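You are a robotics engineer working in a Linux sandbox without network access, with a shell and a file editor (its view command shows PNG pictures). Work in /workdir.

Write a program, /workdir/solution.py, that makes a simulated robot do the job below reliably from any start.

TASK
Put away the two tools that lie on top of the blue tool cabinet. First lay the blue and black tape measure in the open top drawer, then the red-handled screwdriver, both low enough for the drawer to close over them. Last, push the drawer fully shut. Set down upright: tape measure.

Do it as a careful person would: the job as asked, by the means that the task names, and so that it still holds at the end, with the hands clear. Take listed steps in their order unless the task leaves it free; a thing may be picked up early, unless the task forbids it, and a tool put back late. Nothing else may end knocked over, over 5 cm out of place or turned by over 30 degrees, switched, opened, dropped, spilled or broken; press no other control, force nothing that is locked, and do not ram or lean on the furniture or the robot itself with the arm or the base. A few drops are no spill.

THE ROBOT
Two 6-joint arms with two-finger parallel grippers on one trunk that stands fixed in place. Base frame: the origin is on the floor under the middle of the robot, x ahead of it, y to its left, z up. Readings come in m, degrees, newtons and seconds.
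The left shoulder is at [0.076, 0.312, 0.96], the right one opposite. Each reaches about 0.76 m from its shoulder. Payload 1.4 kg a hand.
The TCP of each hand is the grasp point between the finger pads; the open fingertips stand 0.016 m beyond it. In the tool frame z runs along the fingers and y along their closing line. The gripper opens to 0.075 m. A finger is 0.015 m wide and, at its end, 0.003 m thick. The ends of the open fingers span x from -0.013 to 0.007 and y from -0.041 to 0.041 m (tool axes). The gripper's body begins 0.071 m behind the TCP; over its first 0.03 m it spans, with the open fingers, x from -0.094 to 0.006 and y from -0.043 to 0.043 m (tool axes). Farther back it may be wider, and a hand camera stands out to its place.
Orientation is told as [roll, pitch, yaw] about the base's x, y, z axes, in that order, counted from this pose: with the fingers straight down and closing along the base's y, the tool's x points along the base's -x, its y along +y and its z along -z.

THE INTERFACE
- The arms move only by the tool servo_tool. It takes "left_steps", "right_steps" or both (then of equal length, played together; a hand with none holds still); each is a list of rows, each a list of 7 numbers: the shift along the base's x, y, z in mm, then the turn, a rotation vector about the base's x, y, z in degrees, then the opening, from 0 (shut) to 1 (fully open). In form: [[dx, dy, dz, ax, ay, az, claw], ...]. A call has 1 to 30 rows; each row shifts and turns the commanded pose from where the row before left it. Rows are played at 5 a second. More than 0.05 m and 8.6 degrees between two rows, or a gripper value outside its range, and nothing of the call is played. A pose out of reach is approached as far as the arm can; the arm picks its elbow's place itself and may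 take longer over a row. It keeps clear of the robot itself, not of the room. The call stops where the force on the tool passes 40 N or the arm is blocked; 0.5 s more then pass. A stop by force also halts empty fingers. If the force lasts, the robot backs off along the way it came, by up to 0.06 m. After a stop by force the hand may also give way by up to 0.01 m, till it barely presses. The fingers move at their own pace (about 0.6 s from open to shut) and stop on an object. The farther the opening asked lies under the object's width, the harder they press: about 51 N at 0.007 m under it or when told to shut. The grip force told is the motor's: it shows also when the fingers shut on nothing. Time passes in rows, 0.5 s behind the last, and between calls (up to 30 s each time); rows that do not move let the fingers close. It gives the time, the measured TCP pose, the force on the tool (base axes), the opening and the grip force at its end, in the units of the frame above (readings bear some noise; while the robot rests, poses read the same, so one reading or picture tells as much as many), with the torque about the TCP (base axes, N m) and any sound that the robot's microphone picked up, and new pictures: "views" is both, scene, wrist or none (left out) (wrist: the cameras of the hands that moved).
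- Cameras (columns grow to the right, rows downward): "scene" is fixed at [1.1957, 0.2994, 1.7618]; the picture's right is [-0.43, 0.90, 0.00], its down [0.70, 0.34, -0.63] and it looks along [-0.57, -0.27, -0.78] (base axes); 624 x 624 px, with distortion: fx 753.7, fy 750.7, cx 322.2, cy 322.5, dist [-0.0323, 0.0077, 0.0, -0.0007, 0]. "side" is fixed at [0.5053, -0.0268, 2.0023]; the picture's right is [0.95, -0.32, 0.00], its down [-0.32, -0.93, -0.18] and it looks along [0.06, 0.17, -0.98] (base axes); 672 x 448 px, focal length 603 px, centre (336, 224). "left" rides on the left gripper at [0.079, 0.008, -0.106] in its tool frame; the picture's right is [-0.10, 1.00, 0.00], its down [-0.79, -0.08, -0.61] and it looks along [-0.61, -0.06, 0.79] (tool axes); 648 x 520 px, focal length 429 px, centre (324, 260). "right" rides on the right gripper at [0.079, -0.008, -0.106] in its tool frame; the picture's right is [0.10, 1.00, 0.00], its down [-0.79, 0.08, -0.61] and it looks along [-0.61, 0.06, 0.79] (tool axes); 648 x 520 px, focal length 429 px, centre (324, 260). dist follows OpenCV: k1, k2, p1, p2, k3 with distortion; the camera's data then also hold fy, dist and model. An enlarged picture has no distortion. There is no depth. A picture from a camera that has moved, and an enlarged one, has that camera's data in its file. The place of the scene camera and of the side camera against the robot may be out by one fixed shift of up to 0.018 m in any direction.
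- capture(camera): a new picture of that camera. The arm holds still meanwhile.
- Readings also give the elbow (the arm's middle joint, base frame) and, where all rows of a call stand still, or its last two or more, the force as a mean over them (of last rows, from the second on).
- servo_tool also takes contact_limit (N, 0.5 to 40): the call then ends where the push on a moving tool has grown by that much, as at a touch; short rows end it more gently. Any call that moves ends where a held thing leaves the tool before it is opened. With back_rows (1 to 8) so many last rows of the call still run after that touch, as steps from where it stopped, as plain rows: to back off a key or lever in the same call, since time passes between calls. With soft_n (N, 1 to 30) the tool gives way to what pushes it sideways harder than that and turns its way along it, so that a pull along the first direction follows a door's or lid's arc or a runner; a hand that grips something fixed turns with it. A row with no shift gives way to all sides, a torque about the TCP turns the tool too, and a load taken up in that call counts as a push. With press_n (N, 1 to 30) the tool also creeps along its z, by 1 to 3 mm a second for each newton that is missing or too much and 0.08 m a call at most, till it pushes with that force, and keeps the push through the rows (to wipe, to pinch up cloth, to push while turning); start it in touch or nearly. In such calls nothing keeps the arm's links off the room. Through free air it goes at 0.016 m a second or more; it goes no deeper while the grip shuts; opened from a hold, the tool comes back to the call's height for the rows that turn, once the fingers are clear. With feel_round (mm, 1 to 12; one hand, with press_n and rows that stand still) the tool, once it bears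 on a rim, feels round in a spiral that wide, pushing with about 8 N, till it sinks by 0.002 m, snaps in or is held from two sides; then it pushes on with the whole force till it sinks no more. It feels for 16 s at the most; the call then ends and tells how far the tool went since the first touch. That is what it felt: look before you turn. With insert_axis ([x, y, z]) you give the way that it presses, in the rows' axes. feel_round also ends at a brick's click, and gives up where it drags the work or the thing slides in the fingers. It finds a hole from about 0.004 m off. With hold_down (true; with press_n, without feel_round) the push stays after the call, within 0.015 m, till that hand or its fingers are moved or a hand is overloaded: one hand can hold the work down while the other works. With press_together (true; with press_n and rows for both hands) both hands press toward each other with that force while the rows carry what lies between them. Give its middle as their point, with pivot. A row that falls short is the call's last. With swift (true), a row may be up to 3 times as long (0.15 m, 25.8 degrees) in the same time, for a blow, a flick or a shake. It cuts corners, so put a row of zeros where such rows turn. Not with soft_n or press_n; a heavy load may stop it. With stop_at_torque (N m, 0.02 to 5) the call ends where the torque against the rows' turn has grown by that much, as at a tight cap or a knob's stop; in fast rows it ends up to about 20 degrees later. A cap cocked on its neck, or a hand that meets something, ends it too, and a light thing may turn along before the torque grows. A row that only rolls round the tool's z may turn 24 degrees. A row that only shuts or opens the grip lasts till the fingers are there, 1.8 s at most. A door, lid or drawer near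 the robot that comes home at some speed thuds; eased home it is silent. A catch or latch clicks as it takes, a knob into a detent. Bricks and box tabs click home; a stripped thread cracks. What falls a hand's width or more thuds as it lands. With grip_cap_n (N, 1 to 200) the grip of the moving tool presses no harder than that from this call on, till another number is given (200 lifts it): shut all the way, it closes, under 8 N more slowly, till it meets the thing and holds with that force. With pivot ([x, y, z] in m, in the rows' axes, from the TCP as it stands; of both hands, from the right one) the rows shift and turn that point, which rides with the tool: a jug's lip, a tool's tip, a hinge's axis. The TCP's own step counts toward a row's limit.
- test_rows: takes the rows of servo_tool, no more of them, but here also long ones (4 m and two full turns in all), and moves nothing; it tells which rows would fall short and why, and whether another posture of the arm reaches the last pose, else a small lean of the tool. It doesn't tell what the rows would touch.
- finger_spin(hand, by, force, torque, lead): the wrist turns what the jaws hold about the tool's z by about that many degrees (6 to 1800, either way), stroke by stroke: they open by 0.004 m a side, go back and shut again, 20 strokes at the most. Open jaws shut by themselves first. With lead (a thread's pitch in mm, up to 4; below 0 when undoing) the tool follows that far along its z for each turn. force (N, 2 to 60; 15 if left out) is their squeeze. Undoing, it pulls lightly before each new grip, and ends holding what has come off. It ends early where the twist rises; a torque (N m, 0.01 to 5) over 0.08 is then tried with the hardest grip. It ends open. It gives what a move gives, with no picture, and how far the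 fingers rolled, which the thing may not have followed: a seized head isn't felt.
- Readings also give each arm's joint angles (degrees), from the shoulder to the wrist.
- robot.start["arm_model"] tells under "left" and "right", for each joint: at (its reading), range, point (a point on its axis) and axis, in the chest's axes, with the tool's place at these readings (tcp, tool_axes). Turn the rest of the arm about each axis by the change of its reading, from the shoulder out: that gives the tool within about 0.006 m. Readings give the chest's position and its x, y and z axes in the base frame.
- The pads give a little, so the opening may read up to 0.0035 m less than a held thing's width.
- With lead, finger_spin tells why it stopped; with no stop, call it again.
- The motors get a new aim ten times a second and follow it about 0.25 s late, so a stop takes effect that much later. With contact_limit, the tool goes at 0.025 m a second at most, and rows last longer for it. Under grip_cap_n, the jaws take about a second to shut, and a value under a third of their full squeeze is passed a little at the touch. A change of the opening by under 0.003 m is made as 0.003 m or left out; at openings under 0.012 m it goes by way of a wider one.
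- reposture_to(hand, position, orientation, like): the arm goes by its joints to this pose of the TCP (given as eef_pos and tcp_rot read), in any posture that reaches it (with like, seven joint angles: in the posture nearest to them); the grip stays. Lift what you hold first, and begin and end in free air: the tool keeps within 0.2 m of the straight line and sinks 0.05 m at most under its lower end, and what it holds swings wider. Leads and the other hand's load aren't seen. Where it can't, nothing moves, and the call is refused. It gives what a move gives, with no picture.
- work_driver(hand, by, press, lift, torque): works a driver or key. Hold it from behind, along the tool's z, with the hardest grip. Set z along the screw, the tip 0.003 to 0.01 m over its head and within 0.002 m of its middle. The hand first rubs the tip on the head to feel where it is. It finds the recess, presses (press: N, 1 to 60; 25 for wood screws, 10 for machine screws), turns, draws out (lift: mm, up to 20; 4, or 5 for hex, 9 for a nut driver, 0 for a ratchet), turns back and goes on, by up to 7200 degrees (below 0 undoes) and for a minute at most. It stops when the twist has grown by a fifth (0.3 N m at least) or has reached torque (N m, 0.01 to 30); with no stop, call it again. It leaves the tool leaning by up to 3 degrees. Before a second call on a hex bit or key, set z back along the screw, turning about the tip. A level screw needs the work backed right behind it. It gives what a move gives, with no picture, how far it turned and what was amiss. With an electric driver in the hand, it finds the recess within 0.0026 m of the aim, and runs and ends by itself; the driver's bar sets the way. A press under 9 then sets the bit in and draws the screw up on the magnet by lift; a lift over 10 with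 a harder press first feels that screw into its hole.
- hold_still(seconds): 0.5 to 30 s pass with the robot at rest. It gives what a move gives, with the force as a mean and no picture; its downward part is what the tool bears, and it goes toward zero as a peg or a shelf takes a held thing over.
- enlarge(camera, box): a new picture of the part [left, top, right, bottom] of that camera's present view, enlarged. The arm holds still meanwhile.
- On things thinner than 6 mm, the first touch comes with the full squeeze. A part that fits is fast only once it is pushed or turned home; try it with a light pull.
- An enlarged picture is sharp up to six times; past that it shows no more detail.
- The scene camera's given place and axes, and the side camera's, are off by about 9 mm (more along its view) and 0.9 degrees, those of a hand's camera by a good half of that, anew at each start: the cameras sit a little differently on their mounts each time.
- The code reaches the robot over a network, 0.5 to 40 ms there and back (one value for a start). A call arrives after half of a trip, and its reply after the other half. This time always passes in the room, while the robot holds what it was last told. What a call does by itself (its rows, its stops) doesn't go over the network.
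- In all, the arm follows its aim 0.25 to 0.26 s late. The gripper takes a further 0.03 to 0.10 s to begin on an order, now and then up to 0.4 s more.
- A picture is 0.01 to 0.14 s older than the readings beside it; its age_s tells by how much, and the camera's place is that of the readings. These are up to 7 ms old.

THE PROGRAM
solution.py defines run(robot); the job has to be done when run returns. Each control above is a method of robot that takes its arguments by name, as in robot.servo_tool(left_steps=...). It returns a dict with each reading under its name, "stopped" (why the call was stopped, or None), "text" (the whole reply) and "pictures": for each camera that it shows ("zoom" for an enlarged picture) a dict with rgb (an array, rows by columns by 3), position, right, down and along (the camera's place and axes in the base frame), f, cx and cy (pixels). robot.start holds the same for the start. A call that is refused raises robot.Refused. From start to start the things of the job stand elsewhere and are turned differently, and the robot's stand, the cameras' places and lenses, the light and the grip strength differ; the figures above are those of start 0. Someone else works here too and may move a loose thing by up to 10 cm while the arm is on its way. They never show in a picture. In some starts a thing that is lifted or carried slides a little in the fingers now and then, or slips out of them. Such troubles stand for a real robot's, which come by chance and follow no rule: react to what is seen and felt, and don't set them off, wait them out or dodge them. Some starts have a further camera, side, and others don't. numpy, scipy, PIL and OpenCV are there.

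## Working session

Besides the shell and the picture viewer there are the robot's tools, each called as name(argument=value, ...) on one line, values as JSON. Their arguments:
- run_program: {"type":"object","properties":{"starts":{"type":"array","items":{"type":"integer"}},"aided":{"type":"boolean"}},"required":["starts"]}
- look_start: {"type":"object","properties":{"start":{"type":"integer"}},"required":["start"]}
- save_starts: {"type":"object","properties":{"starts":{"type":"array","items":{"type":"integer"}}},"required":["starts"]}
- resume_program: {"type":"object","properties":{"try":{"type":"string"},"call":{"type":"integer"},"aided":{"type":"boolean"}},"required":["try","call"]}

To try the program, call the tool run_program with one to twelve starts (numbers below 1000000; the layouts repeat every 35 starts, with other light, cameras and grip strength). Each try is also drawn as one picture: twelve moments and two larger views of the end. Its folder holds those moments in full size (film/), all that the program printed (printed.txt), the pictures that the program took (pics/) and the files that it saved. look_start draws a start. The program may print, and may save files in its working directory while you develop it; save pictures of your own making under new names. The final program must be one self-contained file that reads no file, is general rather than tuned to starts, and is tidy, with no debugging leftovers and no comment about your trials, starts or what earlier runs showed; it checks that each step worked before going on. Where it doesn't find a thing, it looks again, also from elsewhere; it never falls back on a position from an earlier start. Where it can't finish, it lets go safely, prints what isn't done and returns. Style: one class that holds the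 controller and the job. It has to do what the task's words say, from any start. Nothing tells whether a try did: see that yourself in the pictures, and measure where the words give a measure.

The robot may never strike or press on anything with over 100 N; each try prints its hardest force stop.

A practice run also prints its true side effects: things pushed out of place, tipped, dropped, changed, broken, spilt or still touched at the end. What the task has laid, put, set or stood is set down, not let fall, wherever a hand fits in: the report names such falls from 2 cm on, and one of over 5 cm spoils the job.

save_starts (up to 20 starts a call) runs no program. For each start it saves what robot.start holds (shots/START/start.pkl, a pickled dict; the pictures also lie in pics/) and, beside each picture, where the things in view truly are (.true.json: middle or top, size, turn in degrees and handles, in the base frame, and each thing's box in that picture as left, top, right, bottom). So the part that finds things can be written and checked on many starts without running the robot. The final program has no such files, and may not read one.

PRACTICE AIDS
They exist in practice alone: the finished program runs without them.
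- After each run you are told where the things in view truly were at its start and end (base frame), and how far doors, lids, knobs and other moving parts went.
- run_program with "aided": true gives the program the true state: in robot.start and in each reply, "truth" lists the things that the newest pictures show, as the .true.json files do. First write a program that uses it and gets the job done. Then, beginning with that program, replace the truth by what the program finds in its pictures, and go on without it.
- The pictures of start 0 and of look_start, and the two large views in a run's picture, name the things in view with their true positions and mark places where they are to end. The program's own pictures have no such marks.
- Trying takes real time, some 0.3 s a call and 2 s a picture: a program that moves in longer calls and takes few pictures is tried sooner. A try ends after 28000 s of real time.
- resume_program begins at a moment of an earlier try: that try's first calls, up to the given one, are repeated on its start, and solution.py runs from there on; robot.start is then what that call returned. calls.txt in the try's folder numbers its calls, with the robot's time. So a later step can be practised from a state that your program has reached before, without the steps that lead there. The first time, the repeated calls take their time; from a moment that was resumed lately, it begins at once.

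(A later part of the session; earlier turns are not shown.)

```bash
cd /workdir; mkdir -p dev view; cat > dev/list.py <<'E'
import pickle,json,sys,glob,os
import numpy as np
ids=sorted(int(os.path.basename(d)) for d in glob.glob('shots/*'))
for i in ids:
    s=pickle.load(open(f'shots/{i}/start.pkl','rb'))
    t=json.load(open(f'shots/{i}/pics/000_scene.true.json'))['things']
    print('==',i,list(s['pictures']),'L',s['left_eef_pos'],s['left_tcp_rot'],'R',s['right_eef_pos'],s['right_tcp_rot'],'chest',s['chest position'],'cam',s['pictures']['scene']['position'], s['pictures']['scene']['rgb'].shape)
    for x in t:
        print('    ',{k:v for k,v in x.items() if k not in('box','moves')})
E
python3 dev/list.py | sed "s/'//g" | cut -c1-220
```

```text
== 0 [scene, right, left, side] L [0.2365, 0.4629, 1.0345] [0.5, 0.1, 0.3] R [0.394, -0.2992, 0.8847] [0.5, 0.7, 0.2] chest [-0.0, 0.0, 0.9599] cam [1.1957 0.2994 1.7618] (624, 624, 3)
     {name: tape measure, centre: [0.545, 0.239, 0.993], size: [0.072, 0.032, 0.067], yaw: 145.0, tilt: 1, foot_top_z: [0.96, 1.027]}
     {name: top tool cabinet drawer inside, top: [0.65, 0.051, 0.852], size: [0.6, 0.402], yaw: 0.0}
     {name: cross screwdriver, centre: [0.82, 0.252, 0.975], size: [0.204, 0.034, 0.031], yaw: -18.0, tilt: 0, foot_top_z: [0.96, 0.991], handles: [[0.766, 0.27, 0.975]]}
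     {name: top tool cabinet drawer, centre: [0.65, -0.039, 0.872], handles: [[0.65, -0.202, 0.912]], axis: [0.0, -1.0, 0.0], now: 0.3, shut_open: [0.0, 0.375]}
     {name: pencil, centre: [0.498, -0.107, 0.856], size: [0.172, 0.008, 0.008], yaw: 0.0, tilt: 0, foot_top_z: [0.852, 0.86]}
     {name: ruler, centre: [0.576, 0.008, 0.854], size: [0.312, 0.034, 0.003], yaw: 16.0, tilt: 0, foot_top_z: [0.852, 0.855]}
     {name: hex key, centre: [0.476, 0.155, 0.855], size: [0.095, 0.036, 0.005], yaw: 5.0, tilt: 0, foot_top_z: [0.852, 0.857], handles: [[0.468, 0.139, 0.855]]}
== 1 [scene, right, left, side] L [0.4967, 0.3007, 0.8851] [-0.5, 0.1, 0.0] R [0.3975, -0.2989, 0.8841] [0.4, -0.1, 0.2] chest [-0.0, 0.0001, 0.96] cam [1.4114 1.0012 2.0301] (624, 624, 3)
     {name: tape measure, centre: [0.095, 0.688, 0.993], size: [0.072, 0.032, 0.067], yaw: 162.0, tilt: 1, foot_top_z: [0.96, 1.027]}
     {name: top tool cabinet drawer inside, top: [0.388, 0.672, 0.852], size: [0.6, 0.402], yaw: 45.0}
     {name: cross screwdriver, centre: [0.042, 0.883, 0.975], size: [0.204, 0.034, 0.031], yaw: 57.0, tilt: 0, foot_top_z: [0.96, 0.991], handles: [[0.011, 0.836, 0.975]]}
     {name: top tool cabinet drawer, centre: [0.452, 0.609, 0.872], handles: [[0.567, 0.494, 0.912]], axis: [0.71, -0.71, 0.0], now: 0.3, shut_open: [0.0, 0.375]}
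     {name: pencil, centre: [0.393, 0.454, 0.856], size: [0.172, 0.008, 0.008], yaw: 45.0, tilt: 0, foot_top_z: [0.852, 0.86]}
     {name: ruler, centre: [0.366, 0.59, 0.854], size: [0.312, 0.034, 0.003], yaw: 61.0, tilt: 0, foot_top_z: [0.852, 0.855]}
     {name: hex key, centre: [0.192, 0.623, 0.855], size: [0.095, 0.036, 0.005], yaw: 50.0, tilt: 0, foot_top_z: [0.852, 0.857], handles: [[0.198, 0.606, 0.855]]}
== 2 [scene, right, left, side] L [0.3986, 0.3005, 0.8858] [0.5, -0.4, -0.5] R [0.3978, -0.3022, 0.8848] [-0.4, -0.2, -0.5] chest [0.0001, -0.0, 0.9598] cam [0.8466 0.329  1.8557] (624, 624, 3)
     {name: tape measure, centre: [0.694, -0.645, 0.993], size: [0.072, 0.032, 0.067], yaw: -19.0, tilt: 1, foot_top_z: [0.96, 1.027]}
     {name: top tool cabinet drawer inside, top: [0.6, -0.351, 0.852], size: [0.6, 0.402], yaw: -180.0}
     {name: cross screwdriver, centre: [0.445, -0.637, 0.975], size: [0.204, 0.034, 0.031], yaw: 91.0, tilt: 0, foot_top_z: [0.96, 0.991], handles: [[0.446, -0.693, 0.975]]}
     {name: top tool cabinet drawer, centre: [0.6, -0.261, 0.872], handles: [[0.6, -0.098, 0.912]], axis: [0.0, 1.0, 0.0], now: 0.3, shut_open: [0.0, 0.375]}
     {name: ruler, centre: [0.674, -0.308, 0.854], size: [0.312, 0.034, 0.003], yaw: -164.0, tilt: 0, foot_top_z: [0.852, 0.855]}
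     {name: second tool cabinet drawer, centre: [0.6, -0.561, 0.779], handles: [[0.6, -0.398, 0.819]], axis: [0.0, 1.0, 0.0], now: 0.0, shut_open: [0.0, 0.375]}
     {name: pencil, centre: [0.752, -0.193, 0.856], size: [0.172, 0.008, 0.008], yaw: -180.0, tilt: 0, foot_top_z: [0.852, 0.86]}
     {name: hex key, centre: [0.774, -0.455, 0.855], size: [0.095, 0.036, 0.005], yaw: -175.0, tilt: 0, foot_top_z: [0.852, 0.857], handles: [[0.782, -0.439, 0.855]]}
== 3 [scene, right, left, side] L [0.1602, 0.5429, 0.8984] [1.3, -0.7, 0.4] R [0.3981, -0.3023, 0.8845] [-0.3, -0.3, 0.1] chest [-0.0001, -0.0001, 0.96] cam [0.2665 0.7036 1.8603] (624, 624, 3)
     {name: tape measure, centre: [0.37, 0.512, 0.993], size: [0.072, 0.032, 0.067], yaw: 151.0, tilt: 1, foot_top_z: [0.96, 1.027]}
     {name: top tool cabinet drawer inside, top: [0.6, 0.351, 0.852], size: [0.6, 0.402], yaw: 0.0}
     {name: cross screwdriver, centre: [0.584, 0.567, 0.975], size: [0.204, 0.034, 0.031], yaw: -153.0, tilt: 0, foot_top_z: [0.96, 0.991], handles: [[0.634, 0.593, 0.975]]}
     {name: top tool cabinet drawer, centre: [0.6, 0.261, 0.872], handles: [[0.6, 0.098, 0.912]], axis: [0.0, -1.0, 0.0], now: 0.3, shut_open: [0.0, 0.375]}
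     {name: hex key, centre: [0.426, 0.455, 0.855], size: [0.095, 0.036, 0.005], yaw: 5.0, tilt: 0, foot_top_z: [0.852, 0.857], handles: [[0.418, 0.439, 0.855]]}
== 4 [scene, right, left, side] L [0.2367, 0.4639, 1.0348] [0.8, 0.0, 0.2] R [0.3973, -0.3032, 0.8846] [-0.4, 0.0, 0.0] chest [-0.0, 0.0, 0.96] cam [ 0.2732 -0.4638  1.6463] (624, 624, 3)
     {name: tape measure, centre: [0.496, 0.275, 0.993], size: [0.072, 0.032, 0.067], yaw: -176.0, tilt: 1, foot_top_z: [0.96, 1.027]}
     {name: top tool cabinet drawer inside, top: [0.65, 0.101, 0.852], size: [0.6, 0.402], yaw: 0.0}
     {name: cross screwdriver, centre: [0.65, 0.445, 0.975], size: [0.204, 0.034, 0.031], yaw: -103.0, tilt: 0, foot_top_z: [0.96, 0.991], handles: [[0.663, 0.5, 0.975]]}
     {name: top tool cabinet drawer, centre: [0.65, 0.011, 0.872], handles: [[0.65, -0.152, 0.912]], axis: [0.0, -1.0, 0.0], now: 0.3, shut_open: [0.0, 0.375]}
     {name: pencil, centre: [0.498, -0.057, 0.856], size: [0.172, 0.008, 0.008], yaw: 0.0, tilt: 0, foot_top_z: [0.852, 0.86]}
     {name: hex key, centre: [0.476, 0.205, 0.855], size: [0.095, 0.036, 0.005], yaw: 5.0, tilt: 0, foot_top_z: [0.852, 0.857], handles: [[0.468, 0.189, 0.855]]}
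     {name: ruler, centre: [0.576, 0.058, 0.854], size: [0.312, 0.034, 0.003], yaw: 16.0, tilt: 0, foot_top_z: [0.852, 0.855]}
== 5 [scene, right, left, side] L [0.3066, 0.3007, 0.8846] [-0.3, -0.2, -0.1] R [0.3787, -0.4101, 0.8852] [-0.5, -0.2, 0.5] chest [0.0001, -0.0, 0.9599] cam [ 0.1267 -0.4337  1.7921] (624, 624, 3)
     {name: tape measure, centre: [0.54, 0.226, 0.993], size: [0.072, 0.032, 0.067], yaw: -118.0, tilt: 1, foot_top_z: [0.96, 1.027]}
     {name: top tool cabinet drawer inside, top: [0.602, -0.105, 0.852], size: [0.6, 0.402], yaw: -45.0}
     {name: cross screwdriver, centre: [0.735, 0.127, 0.975], size: [0.204, 0.034, 0.031], yaw: -4.0, tilt: 0, foot_top_z: [0.96, 0.991], handles: [[0.678, 0.13, 0.975]]}
     {name: top tool cabinet drawer, centre: [0.538, -0.169, 0.872], handles: [[0.423, -0.284, 0.912]], axis: [-0.71, -0.71, 0.0], now: 0.3, shut_open: [0.0, 0.375]}
     {name: pencil, centre: [0.383, -0.11, 0.856], size: [0.172, 0.008, 0.008], yaw: -45.0, tilt: 0, foot_top_z: [0.852, 0.86]}
     {name: hex key, centre: [0.552, 0.091, 0.855], size: [0.095, 0.036, 0.005], yaw: -40.0, tilt: 0, foot_top_z: [0.852, 0.857], handles: [[0.535, 0.085, 0.855]]}
     {name: ruler, centre: [0.519, -0.083, 0.854], size: [0.312, 0.034, 0.003], yaw: -29.0, tilt: 0, foot_top_z: [0.852, 0.855]}
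== 6 [scene, right, left, side] L [0.1602, 0.5587, 0.9202] [4.7, -4.2, 1.6] R [0.396, -0.2996, 0.8843] [0.4, 0.3, 0.1] chest [-0.0, 0.0002, 0.9602] cam [1.2891 0.085  1.6595] (624, 624, 3)
     {name: tape measure, centre: [0.354, 0.578, 0.993], size: [0.072, 0.032, 0.067], yaw: 95.0, tilt: 1, foot_top_z: [0.96, 1.027]}
     {name: top tool cabinet drawer inside, top: [0.6, 0.351, 0.852], size: [0.6, 0.402], yaw: 0.0}
     {name: cross screwdriver, centre: [0.46, 0.604, 0.975], size: [0.204, 0.034, 0.031], yaw: -59.0, tilt: 0, foot_top_z: [0.96, 0.991], handles: [[0.431, 0.652, 0.975]]}
     {name: top tool cabinet drawer, centre: [0.6, 0.261, 0.872], handles: [[0.6, 0.098, 0.912]], axis: [0.0, -1.0, 0.0], now: 0.3, shut_open: [0.0, 0.375]}
     {name: hex key, centre: [0.426, 0.455, 0.855], size: [0.095, 0.036, 0.005], yaw: 5.0, tilt: 0, foot_top_z: [0.852, 0.857], handles: [[0.418, 0.439, 0.855]]}
     {name: ruler, centre: [0.526, 0.308, 0.854], size: [0.312, 0.034, 0.003], yaw: 16.0, tilt: 0, foot_top_z: [0.852, 0.855]}
== 7 [scene, right, left, side] L [0.2369, 0.4625, 1.0335] [0.2, 0.1, 0.3] R [0.395, -0.2995, 0.8843] [-0.4, 0.5, 0.6] chest [0.0002, 0.0001, 0.9599] cam [ 1.5853 -0.4086  1.6945] (624, 624, 3)
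     {name: tape measure, centre: [0.502, 0.372, 0.993], size: [0.072, 0.032, 0.067], yaw: -67.0, tilt: 1, foot_top_z: [0.96, 1.027]}
     {name: top tool cabinet drawer inside, top: [0.65, 0.101, 0.852], size: [0.6, 0.402], yaw: 0.0}
     {name: cross screwdriver, centre: [0.708, 0.37, 0.975], size: [0.204, 0.034, 0.031], yaw: 4.0, tilt: 0, foot_top_z: [0.96, 0.991], handles: [[0.652, 0.366, 0.975]]}
     {name: top tool cabinet drawer, centre: [0.65, 0.011, 0.872], handles: [[0.65, -0.152, 0.912]], axis: [0.0, -1.0, 0.0], now: 0.3, shut_open: [0.0, 0.375]}
     {name: pencil, centre: [0.498, -0.057, 0.856], size: [0.172, 0.008, 0.008], yaw: 0.0, tilt: 0, foot_top_z: [0.852, 0.86]}
     {name: ruler, centre: [0.576, 0.058, 0.854], size: [0.312, 0.034, 0.003], yaw: 16.0, tilt: 0, foot_top_z: [0.852, 0.855]}
     {name: hex key, centre: [0.476, 0.205, 0.855], size: [0.095, 0.036, 0.005], yaw: 5.0, tilt: 0, foot_top_z: [0.852, 0.857], handles: [[0.468, 0.189, 0.855]]}
== 8 [scene, right, left, side] L [0.3054, 0.3024, 0.8846] [0.4, -0.1, 0.1] R [0.3975, -0.3022, 0.8843] [-0.1, 0.0, 0.0] chest [0.0001, -0.0, 0.96] cam [0.5935 0.5566 1.7112] (624, 624, 3)
     {name: tape measure, centre: [0.8, 0.24, 0.993], size: [0.072, 0.032, 0.067], yaw: -162.0, tilt: 1, foot_top_z: [0.96, 1.027]}
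     {name: top tool cabinet drawer inside, top: [0.672, 0.036, 0.852], size: [0.6, 0.402], yaw: -45.0}
     {name: cross screwdriver, centre: [0.97, 0.051, 0.975], size: [0.204, 0.034, 0.031], yaw: 84.0, tilt: 0, foot_top_z: [0.96, 0.991], handles: [[0.964, -0.005, 0.975]]}
     {name: top tool cabinet drawer, centre: [0.609, -0.027, 0.872], handles: [[0.494, -0.143, 0.912]], axis: [-0.71, -0.71, 0.0], now: 0.3, shut_open: [0.0, 0.375]}
     {name: pencil, centre: [0.454, 0.032, 0.856], size: [0.172, 0.008, 0.008], yaw: -45.0, tilt: 0, foot_top_z: [0.852, 0.86]}
     {name: hex key, centre: [0.623, 0.232, 0.855], size: [0.095, 0.036, 0.005], yaw: -40.0, tilt: 0, foot_top_z: [0.852, 0.857], handles: [[0.606, 0.227, 0.855]]}
     {name: ruler, centre: [0.59, 0.058, 0.854], size: [0.312, 0.034, 0.003], yaw: -29.0, tilt: 0, foot_top_z: [0.852, 0.855]}
== 9 [scene, right, left, side] L [0.2365, 0.4638, 1.0348] [0.8, 0.0, 0.2] R [0.3966, -0.3001, 0.8844] [-0.4, 0.1, 0.6] chest [-0.0, -0.0002, 0.9601] cam [ 1.233  -0.239   1.6381] (624, 624, 3)
     {name: tape measure, centre: [0.493, 0.234, 0.993], size: [0.072, 0.032, 0.067], yaw: -159.0, tilt: 1, foot_top_z: [0.96, 1.027]}
     {name: top tool cabinet drawer inside, top: [0.65, 0.101, 0.852], size: [0.6, 0.402], yaw: 0.0}
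     {name: cross screwdriver, centre: [0.835, 0.33, 0.975], size: [0.204, 0.034, 0.031], yaw: 108.0, tilt: 0, foot_top_z: [0.96, 0.991], handles: [[0.853, 0.276, 0.975]]}
     {name: top tool cabinet drawer, centre: [0.65, 0.011, 0.872], handles: [[0.65, -0.152, 0.912]], axis: [0.0, -1.0, 0.0], now: 0.3, shut_open: [0.0, 0.375]}
     {name: pencil, centre: [0.498, -0.057, 0.856], size: [0.172, 0.008, 0.008], yaw: 0.0, tilt: 0, foot_top_z: [0.852, 0.86]}
     {name: ruler, centre: [0.576, 0.058, 0.854], size: [0.312, 0.034, 0.003], yaw: 16.0, tilt: 0, foot_top_z: [0.852, 0.855]}
     {name: hex key, centre: [0.476, 0.205, 0.855], size: [0.095, 0.036, 0.005], yaw: 5.0, tilt: 0, foot_top_z: [0.852, 0.857], handles: [[0.468, 0.189, 0.855]]}
== 10 [scene, right, left, side] L [0.3044, 0.3015, 0.8839] [0.0, 0.2, 0.1] R [0.3965, -0.3007, 0.8842] [0.3, 0.2, 0.0] chest [0.0002, -0.0001, 0.9599] cam [ 1.333  -0.6853  1.6729] (624, 624, 3)
     {name: tape measure, centre: [0.731, 0.216, 0.993], size: [0.072, 0.032, 0.067], yaw: -83.0, tilt: 1, foot_top_z: [0.96, 1.027]}
     {name: top tool cabinet drawer inside, top: [0.672, 0.036, 0.852], size: [0.6, 0.402], yaw: -45.0}
     {name: cross screwdriver, centre: [0.899, 0.292, 0.975], size: [0.204, 0.034, 0.031], yaw: -95.0, tilt: 0, foot_top_z: [0.96, 0.991], handles: [[0.903, 0.348, 0.975]]}
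     {name: top tool cabinet drawer, centre: [0.609, -0.027, 0.872], handles: [[0.494, -0.143, 0.912]], axis: [-0.71, -0.71, 0.0], now: 0.3, shut_open: [0.0, 0.375]}
     {name: pencil, centre: [0.454, 0.032, 0.856], size: [0.172, 0.008, 0.008], yaw: -45.0, tilt: 0, foot_top_z: [0.852, 0.86]}
     {name: hex key, centre: [0.623, 0.232, 0.855], size: [0.095, 0.036, 0.005], yaw: -40.0, tilt: 0, foot_top_z: [0.852, 0.857], handles: [[0.606, 0.227, 0.855]]}
     {name: ruler, centre: [0.59, 0.058, 0.854], size: [0.312, 0.034, 0.003], yaw: -29.0, tilt: 0, foot_top_z: [0.852, 0.855]}
== 11 [scene, right, left, side] L [0.3073, 0.3002, 0.8847] [0.5, -0.4, -0.5] R [0.3983, -0.303, 0.8844] [-0.4, -0.3, -0.1] chest [0.0001, -0.0, 0.96] cam [0.1055 0.5696 1.5067] (624, 624, 3)
     {name: tape measure, centre: [0.809, 0.25, 0.993], size: [0.072, 0.032, 0.067], yaw: 119.0, tilt: 1, foot_top_z: [0.96, 1.027]}
     {name: top tool cabinet drawer inside, top: [0.672, 0.036, 0.852], size: [0.6, 0.402], yaw: -45.0}
     {name: cross screwdriver, centre: [0.967, 0.047, 0.975], size: [0.204, 0.034, 0.031], yaw: -103.0, tilt: 0, foot_top_z: [0.96, 0.991], handles: [[0.98, 0.102, 0.975]]}
     {name: top tool cabinet drawer, centre: [0.609, -0.027, 0.872], handles: [[0.494, -0.143, 0.912]], axis: [-0.71, -0.71, 0.0], now: 0.3, shut_open: [0.0, 0.375]}
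     {name: pencil, centre: [0.454, 0.032, 0.856], size: [0.172, 0.008, 0.008], yaw: -45.0, tilt: 0, foot_top_z: [0.852, 0.86]}
     {name: hex key, centre: [0.623, 0.232, 0.855], size: [0.095, 0.036, 0.005], yaw: -40.0, tilt: 0, foot_top_z: [0.852, 0.857], handles: [[0.606, 0.227, 0.855]]}
     {name: ruler, centre: [0.59, 0.058, 0.854], size: [0.312, 0.034, 0.003], yaw: -29.0, tilt: 0, foot_top_z: [0.852, 0.855]}
== 12 [scene, right, left, side] L [0.3058, 0.2976, 0.8852] [-0.4, -0.1, -0.6] R [0.3974, -0.2994, 0.8845] [-0.3, -0.1, 0.6] chest [0.0, 0.0001, 0.9602] cam [ 1.2656 -0.2737  1.4544] (624, 624, 3)
     {name: tape measure, centre: [0.798, 0.334, 0.993], size: [0.072, 0.032, 0.067], yaw: -39.0, tilt: 1, foot_top_z: [0.96, 1.027]}
     {name: top tool cabinet drawer inside, top: [0.672, 0.036, 0.852], size: [0.6, 0.402], yaw: -45.0}
     {name: cross screwdriver, centre: [0.899, 0.205, 0.975], size: [0.204, 0.034, 0.031], yaw: 7.0, tilt: 0, foot_top_z: [0.96, 0.991], handles: [[0.843, 0.198, 0.975]]}
     {name: top tool cabinet drawer, centre: [0.609, -0.027, 0.872], handles: [[0.494, -0.143, 0.912]], axis: [-0.71, -0.71, 0.0], now: 0.3, shut_open: [0.0, 0.375]}
     {name: pencil, centre: [0.454, 0.032, 0.856], size: [0.172, 0.008, 0.008], yaw: -45.0, tilt: 0, foot_top_z: [0.852, 0.86]}
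     {name: hex key, centre: [0.623, 0.232, 0.855], size: [0.095, 0.036, 0.005], yaw: -40.0, tilt: 0, foot_top_z: [0.852, 0.857], handles: [[0.606, 0.227, 0.855]]}
     {name: ruler, centre: [0.59, 0.058, 0.854], size: [0.312, 0.034, 0.003], yaw: -29.0, tilt: 0, foot_top_z: [0.852, 0.855]}
== 13 [scene, right, left, side] L [0.4979, 0.2976, 0.8863] [-0.3, -0.4, -0.5] R [0.3981, -0.2979, 0.8841] [0.4, -0.2, 0.5] chest [-0.0001, -0.0, 0.96] cam [1.1628 0.9926 1.7749] (624, 624, 3)
     {name: tape measure, centre: [0.007, 0.649, 0.993], size: [0.072, 0.032, 0.067], yaw: -120.0, tilt: 1, foot_top_z: [0.96, 1.027]}
     {name: top tool cabinet drawer inside, top: [0.388, 0.672, 0.852], size: [0.6, 0.402], yaw: 45.0}
     {name: cross screwdriver, centre: [0.146, 1.02, 0.975], size: [0.204, 0.034, 0.031], yaw: -83.0, tilt: 0, foot_top_z: [0.96, 0.991], handles: [[0.139, 1.076, 0.975]]}
     {name: top tool cabinet drawer, centre: [0.452, 0.609, 0.872], handles: [[0.567, 0.494, 0.912]], axis: [0.71, -0.71, 0.0], now: 0.3, shut_open: [0.0, 0.375]}
     {name: pencil, centre: [0.393, 0.454, 0.856], size: [0.172, 0.008, 0.008], yaw: 45.0, tilt: 0, foot_top_z: [0.852, 0.86]}
     {name: ruler, centre: [0.366, 0.59, 0.854], size: [0.312, 0.034, 0.003], yaw: 61.0, tilt: 0, foot_top_z: [0.852, 0.855]}
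     {name: hex key, centre: [0.192, 0.623, 0.855], size: [0.095, 0.036, 0.005], yaw: 50.0, tilt: 0, foot_top_z: [0.852, 0.857], handles: [[0.198, 0.606, 0.855]]}
== 14 [scene, right, left, side] L [0.3052, 0.2987, 0.8874] [-0.4, 0.0, -0.3] R [0.379, -0.4074, 0.8849] [0.3, -0.3, 0.4] chest [0.0, 0.0001, 0.9599] cam [0.0658 0.8922 1.6915] (624, 624, 3)
     {name: tape measure, centre: [0.57, 0.16, 0.993], size: [0.072, 0.032, 0.067], yaw: 45.0, tilt: 1, foot_top_z: [0.96, 1.027]}
     {name: top tool cabinet drawer inside, top: [0.602, -0.105, 0.852], size: [0.6, 0.402], yaw: -45.0}
     {name: cross screwdriver, centre: [0.757, -0.021, 0.975], size: [0.204, 0.034, 0.031], yaw: -48.0, tilt: 0, foot_top_z: [0.96, 0.991], handles: [[0.719, 0.021, 0.975]]}
     {name: top tool cabinet drawer, centre: [0.538, -0.169, 0.872], handles: [[0.423, -0.284, 0.912]], axis: [-0.71, -0.71, 0.0], now: 0.3, shut_open: [0.0, 0.375]}
     {name: pencil, centre: [0.383, -0.11, 0.856], size: [0.172, 0.008, 0.008], yaw: -45.0, tilt: 0, foot_top_z: [0.852, 0.86]}
     {name: hex key, centre: [0.552, 0.091, 0.855], size: [0.095, 0.036, 0.005], yaw: -40.0, tilt: 0, foot_top_z: [0.852, 0.857], handles: [[0.535, 0.085, 0.855]]}
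     {name: ruler, centre: [0.519, -0.083, 0.854], size: [0.312, 0.034, 0.003], yaw: -29.0, tilt: 0, foot_top_z: [0.852, 0.855]}
== 15 [scene, right, left, side] L [0.3063, 0.3025, 0.8846] [0.4, -0.2, 0.0] R [0.399, -0.3003, 0.8842] [0.4, -0.4, 0.1] chest [0.0, -0.0001, 0.9601] cam [0.0812 1.1549 2.0697] (624, 624, 3)
     {name: tape measure, centre: [0.731, 0.216, 0.993], size: [0.072, 0.032, 0.067], yaw: -136.0, tilt: 1, foot_top_z: [0.96, 1.027]}
     {name: top tool cabinet drawer inside, top: [0.672, 0.036, 0.852], size: [0.6, 0.402], yaw: -45.0}
     {name: cross screwdriver, centre: [0.969, 0.048, 0.975], size: [0.204, 0.034, 0.031], yaw: -4.0, tilt: 0, foot_top_z: [0.96, 0.991], handles: [[0.912, 0.052, 0.975]]}
     {name: top tool cabinet drawer, centre: [0.609, -0.027, 0.872], handles: [[0.494, -0.143, 0.912]], axis: [-0.71, -0.71, 0.0], now: 0.3, shut_open: [0.0, 0.375]}
     {name: pencil, centre: [0.454, 0.032, 0.856], size: [0.172, 0.008, 0.008], yaw: -45.0, tilt: 0, foot_top_z: [0.852, 0.86]}
     {name: ruler, centre: [0.59, 0.058, 0.854], size: [0.312, 0.034, 0.003], yaw: -29.0, tilt: 0, foot_top_z: [0.852, 0.855]}
== 16 [scene, right, left, side] L [0.3997, 0.2997, 0.8867] [0.2, -0.7, -0.3] R [0.3965, -0.2979, 0.8844] [0.4, 0.1, 0.5] chest [-0.0, -0.0002, 0.9599] cam [ 1.1708 -0.053   1.7819] (624, 624, 3)
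     {name: tape measure, centre: [0.346, 0.722, 0.993], size: [0.072, 0.032, 0.067], yaw: -7.0, tilt: 1, foot_top_z: [0.96, 1.027]}
     {name: top tool cabinet drawer inside, top: [0.6, 0.351, 0.852], size: [0.6, 0.402], yaw: 0.0}
     {name: cross screwdriver, centre: [0.658, 0.7, 0.975], size: [0.204, 0.034, 0.031], yaw: -43.0, tilt: 0, foot_top_z: [0.96, 0.991], handles: [[0.617, 0.738, 0.975]]}
     {name: top tool cabinet drawer, centre: [0.6, 0.261, 0.872], handles: [[0.6, 0.098, 0.912]], axis: [0.0, -1.0, 0.0], now: 0.3, shut_open: [0.0, 0.375]}
     {name: pencil, centre: [0.448, 0.193, 0.856], size: [0.172, 0.008, 0.008], yaw: 0.0, tilt: 0, foot_top_z: [0.852, 0.86]}
     {name: ruler, centre: [0.526, 0.308, 0.854], size: [0.312, 0.034, 0.003], yaw: 16.0, tilt: 0, foot_top_z: [0.852, 0.855]}
     {name: hex key, centre: [0.426, 0.455, 0.855], size: [0.095, 0.036, 0.005], yaw: 5.0, tilt: 0, foot_top_z: [0.852, 0.857], handles: [[0.418, 0.439, 0.855]]}
     {name: second tool cabinet drawer, centre: [0.6, 0.561, 0.779], handles: [[0.6, 0.398, 0.819]], axis: [0.0, -1.0, 0.0], now: 0.0, shut_open: [0.0, 0.375]}
== 17 [scene, right, left, side] L [0.3056, 0.2999, 0.8841] [0.3, 0.0, -0.6] R [0.3983, -0.3032, 0.8833] [-0.6, -0.3, 0.0] chest [-0.0001, -0.0002, 0.9601] cam [0.3455 0.549  1.6806] (624, 624, 3)
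     {name: tape measure, centre: [0.817, 0.306, 0.993], size: [0.072, 0.032, 0.067], yaw: -131.0, tilt: 1, foot_top_z: [0.96, 1.027]}
     {name: top tool cabinet drawer inside, top: [0.672, 0.036, 0.852], size: [0.6, 0.402], yaw: -45.0}
     {name: cross screwdriver, centre: [0.918, 0.112, 0.975], size: [0.204, 0.034, 0.031], yaw: -43.0, tilt: 0, foot_top_z: [0.96, 0.991], handles: [[0.876, 0.15, 0.975]]}
     {name: top tool cabinet drawer, centre: [0.609, -0.027, 0.872], handles: [[0.494, -0.143, 0.912]], axis: [-0.71, -0.71, 0.0], now: 0.3, shut_open: [0.0, 0.375]}
     {name: pencil, centre: [0.454, 0.032, 0.856], size: [0.172, 0.008, 0.008], yaw: -45.0, tilt: 0, foot_top_z: [0.852, 0.86]}
     {name: hex key, centre: [0.623, 0.232, 0.855], size: [0.095, 0.036, 0.005], yaw: -40.0, tilt: 0, foot_top_z: [0.852, 0.857], handles: [[0.606, 0.227, 0.855]]}
     {name: ruler, centre: [0.59, 0.058, 0.854], size: [0.312, 0.034, 0.003], yaw: -29.0, tilt: 0, foot_top_z: [0.852, 0.855]}
== 18 [scene, right, left, side] L [0.3069, 0.3005, 0.8853] [-0.5, -0.3, 0.1] R [0.375, -0.4088, 0.8854] [-0.2, 0.7, 0.3] chest [0.0002, 0.0001, 0.9598] cam [ 0.6532 -0.6287  1.7551] (624, 624, 3)
     {name: tape measure, centre: [0.55, 0.257, 0.993], size: [0.072, 0.032, 0.067], yaw: -52.0, tilt: 1, foot_top_z: [0.96, 1.027]}
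     {name: top tool cabinet drawer inside, top: [0.602, -0.105, 0.852], size: [0.6, 0.402], yaw: -45.0}
     {name: cross screwdriver, centre: [0.693, 0.02, 0.975], size: [0.204, 0.034, 0.031], yaw: -35.0, tilt: 0, foot_top_z: [0.96, 0.991], handles: [[0.647, 0.052, 0.975]]}
     {name: top tool cabinet drawer, centre: [0.538, -0.169, 0.872], handles: [[0.423, -0.284, 0.912]], axis: [-0.71, -0.71, 0.0], now: 0.3, shut_open: [0.0, 0.375]}
     {name: pencil, centre: [0.383, -0.11, 0.856], size: [0.172, 0.008, 0.008], yaw: -45.0, tilt: 0, foot_top_z: [0.852, 0.86]}
     {name: hex key, centre: [0.552, 0.091, 0.855], size: [0.095, 0.036, 0.005], yaw: -40.0, tilt: 0, foot_top_z: [0.852, 0.857], handles: [[0.535, 0.085, 0.855]]}
     {name: ruler, centre: [0.519, -0.083, 0.854], size: [0.312, 0.034, 0.003], yaw: -29.0, tilt: 0, foot_top_z: [0.852, 0.855]}
== 19 [scene, right, left, side] L [0.3066, 0.2998, 0.8854] [0.4, -0.2, -0.6] R [0.3793, -0.4094, 0.8854] [-0.5, -0.3, 0.5] chest [0.0, 0.0, 0.9602] cam [ 1.2454 -0.4074  1.5224] (624, 624, 3)
     {name: tape measure, centre: [0.657, 0.226, 0.993], size: [0.072, 0.032, 0.067], yaw: -20.0, tilt: 1, foot_top_z: [0.96, 1.027]}
     {name: top tool cabinet drawer inside, top: [0.602, -0.105, 0.852], size: [0.6, 0.402], yaw: -45.0}
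     {name: cross screwdriver, centre: [0.77, 0.139, 0.975], size: [0.204, 0.034, 0.031], yaw: -109.0, tilt: 0, foot_top_z: [0.96, 0.991], handles: [[0.788, 0.193, 0.975]]}
     {name: top tool cabinet drawer, centre: [0.538, -0.169, 0.872], handles: [[0.423, -0.284, 0.912]], axis: [-0.71, -0.71, 0.0], now: 0.3, shut_open: [0.0, 0.375]}
     {name: pencil, centre: [0.383, -0.11, 0.856], size: [0.172, 0.008, 0.008], yaw: -45.0, tilt: 0, foot_top_z: [0.852, 0.86]}
     {name: hex key, centre: [0.552, 0.091, 0.855], size: [0.095, 0.036, 0.005], yaw: -40.0, tilt: 0, foot_top_z: [0.852, 0.857], handles: [[0.535, 0.085, 0.855]]}
     {name: ruler, centre: [0.519, -0.083, 0.854], size: [0.312, 0.034, 0.003], yaw: -29.0, tilt: 0, foot_top_z: [0.852, 0.855]}
```

```bash
cd /workdir; cat > dev/mont.py <<'E'
import pickle,sys,cv2,numpy as np
cam=sys.argv[1]; out=sys.argv[2]; ids=[int(a) for a in sys.argv[3:]]
ims=[]
for i in ids:
    s=pickle.load(open(f'shots/{i}/start.pkl','rb'))
    if cam not in s['pictures']: continue
    im=s['pictures'][cam]['rgb'][:,:,::-1].copy()
    h,w=im.shape[:2]; k=480/max(h,w)
    im=cv2.resize(im,(int(w*k),int(h*k)),interpolation=cv2.INTER_AREA)
    c=np.zeros((480,480,3),np.uint8); c[:im.shape[0],:im.shape[1]]=im
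    cv2.putText(c,str(i),(5,25),0,0.9,(0,255,255),2)
    ims.append(c)
while len(ims)%4: ims.append(np.zeros((480,480,3),np.uint8))
cv2.imwrite(out,np.vstack([np.hstack(ims[j:j+4]) for j in range(0,len(ims),4)]))
E
python3 dev/mont.py scene view/m1.png 0 1 2 3 4 5 6 7 8 9 10 11; python3 dev/mont.py scene view/m2.png 12 13 14 15 16 17 18 19
```

```text
(no output)
```

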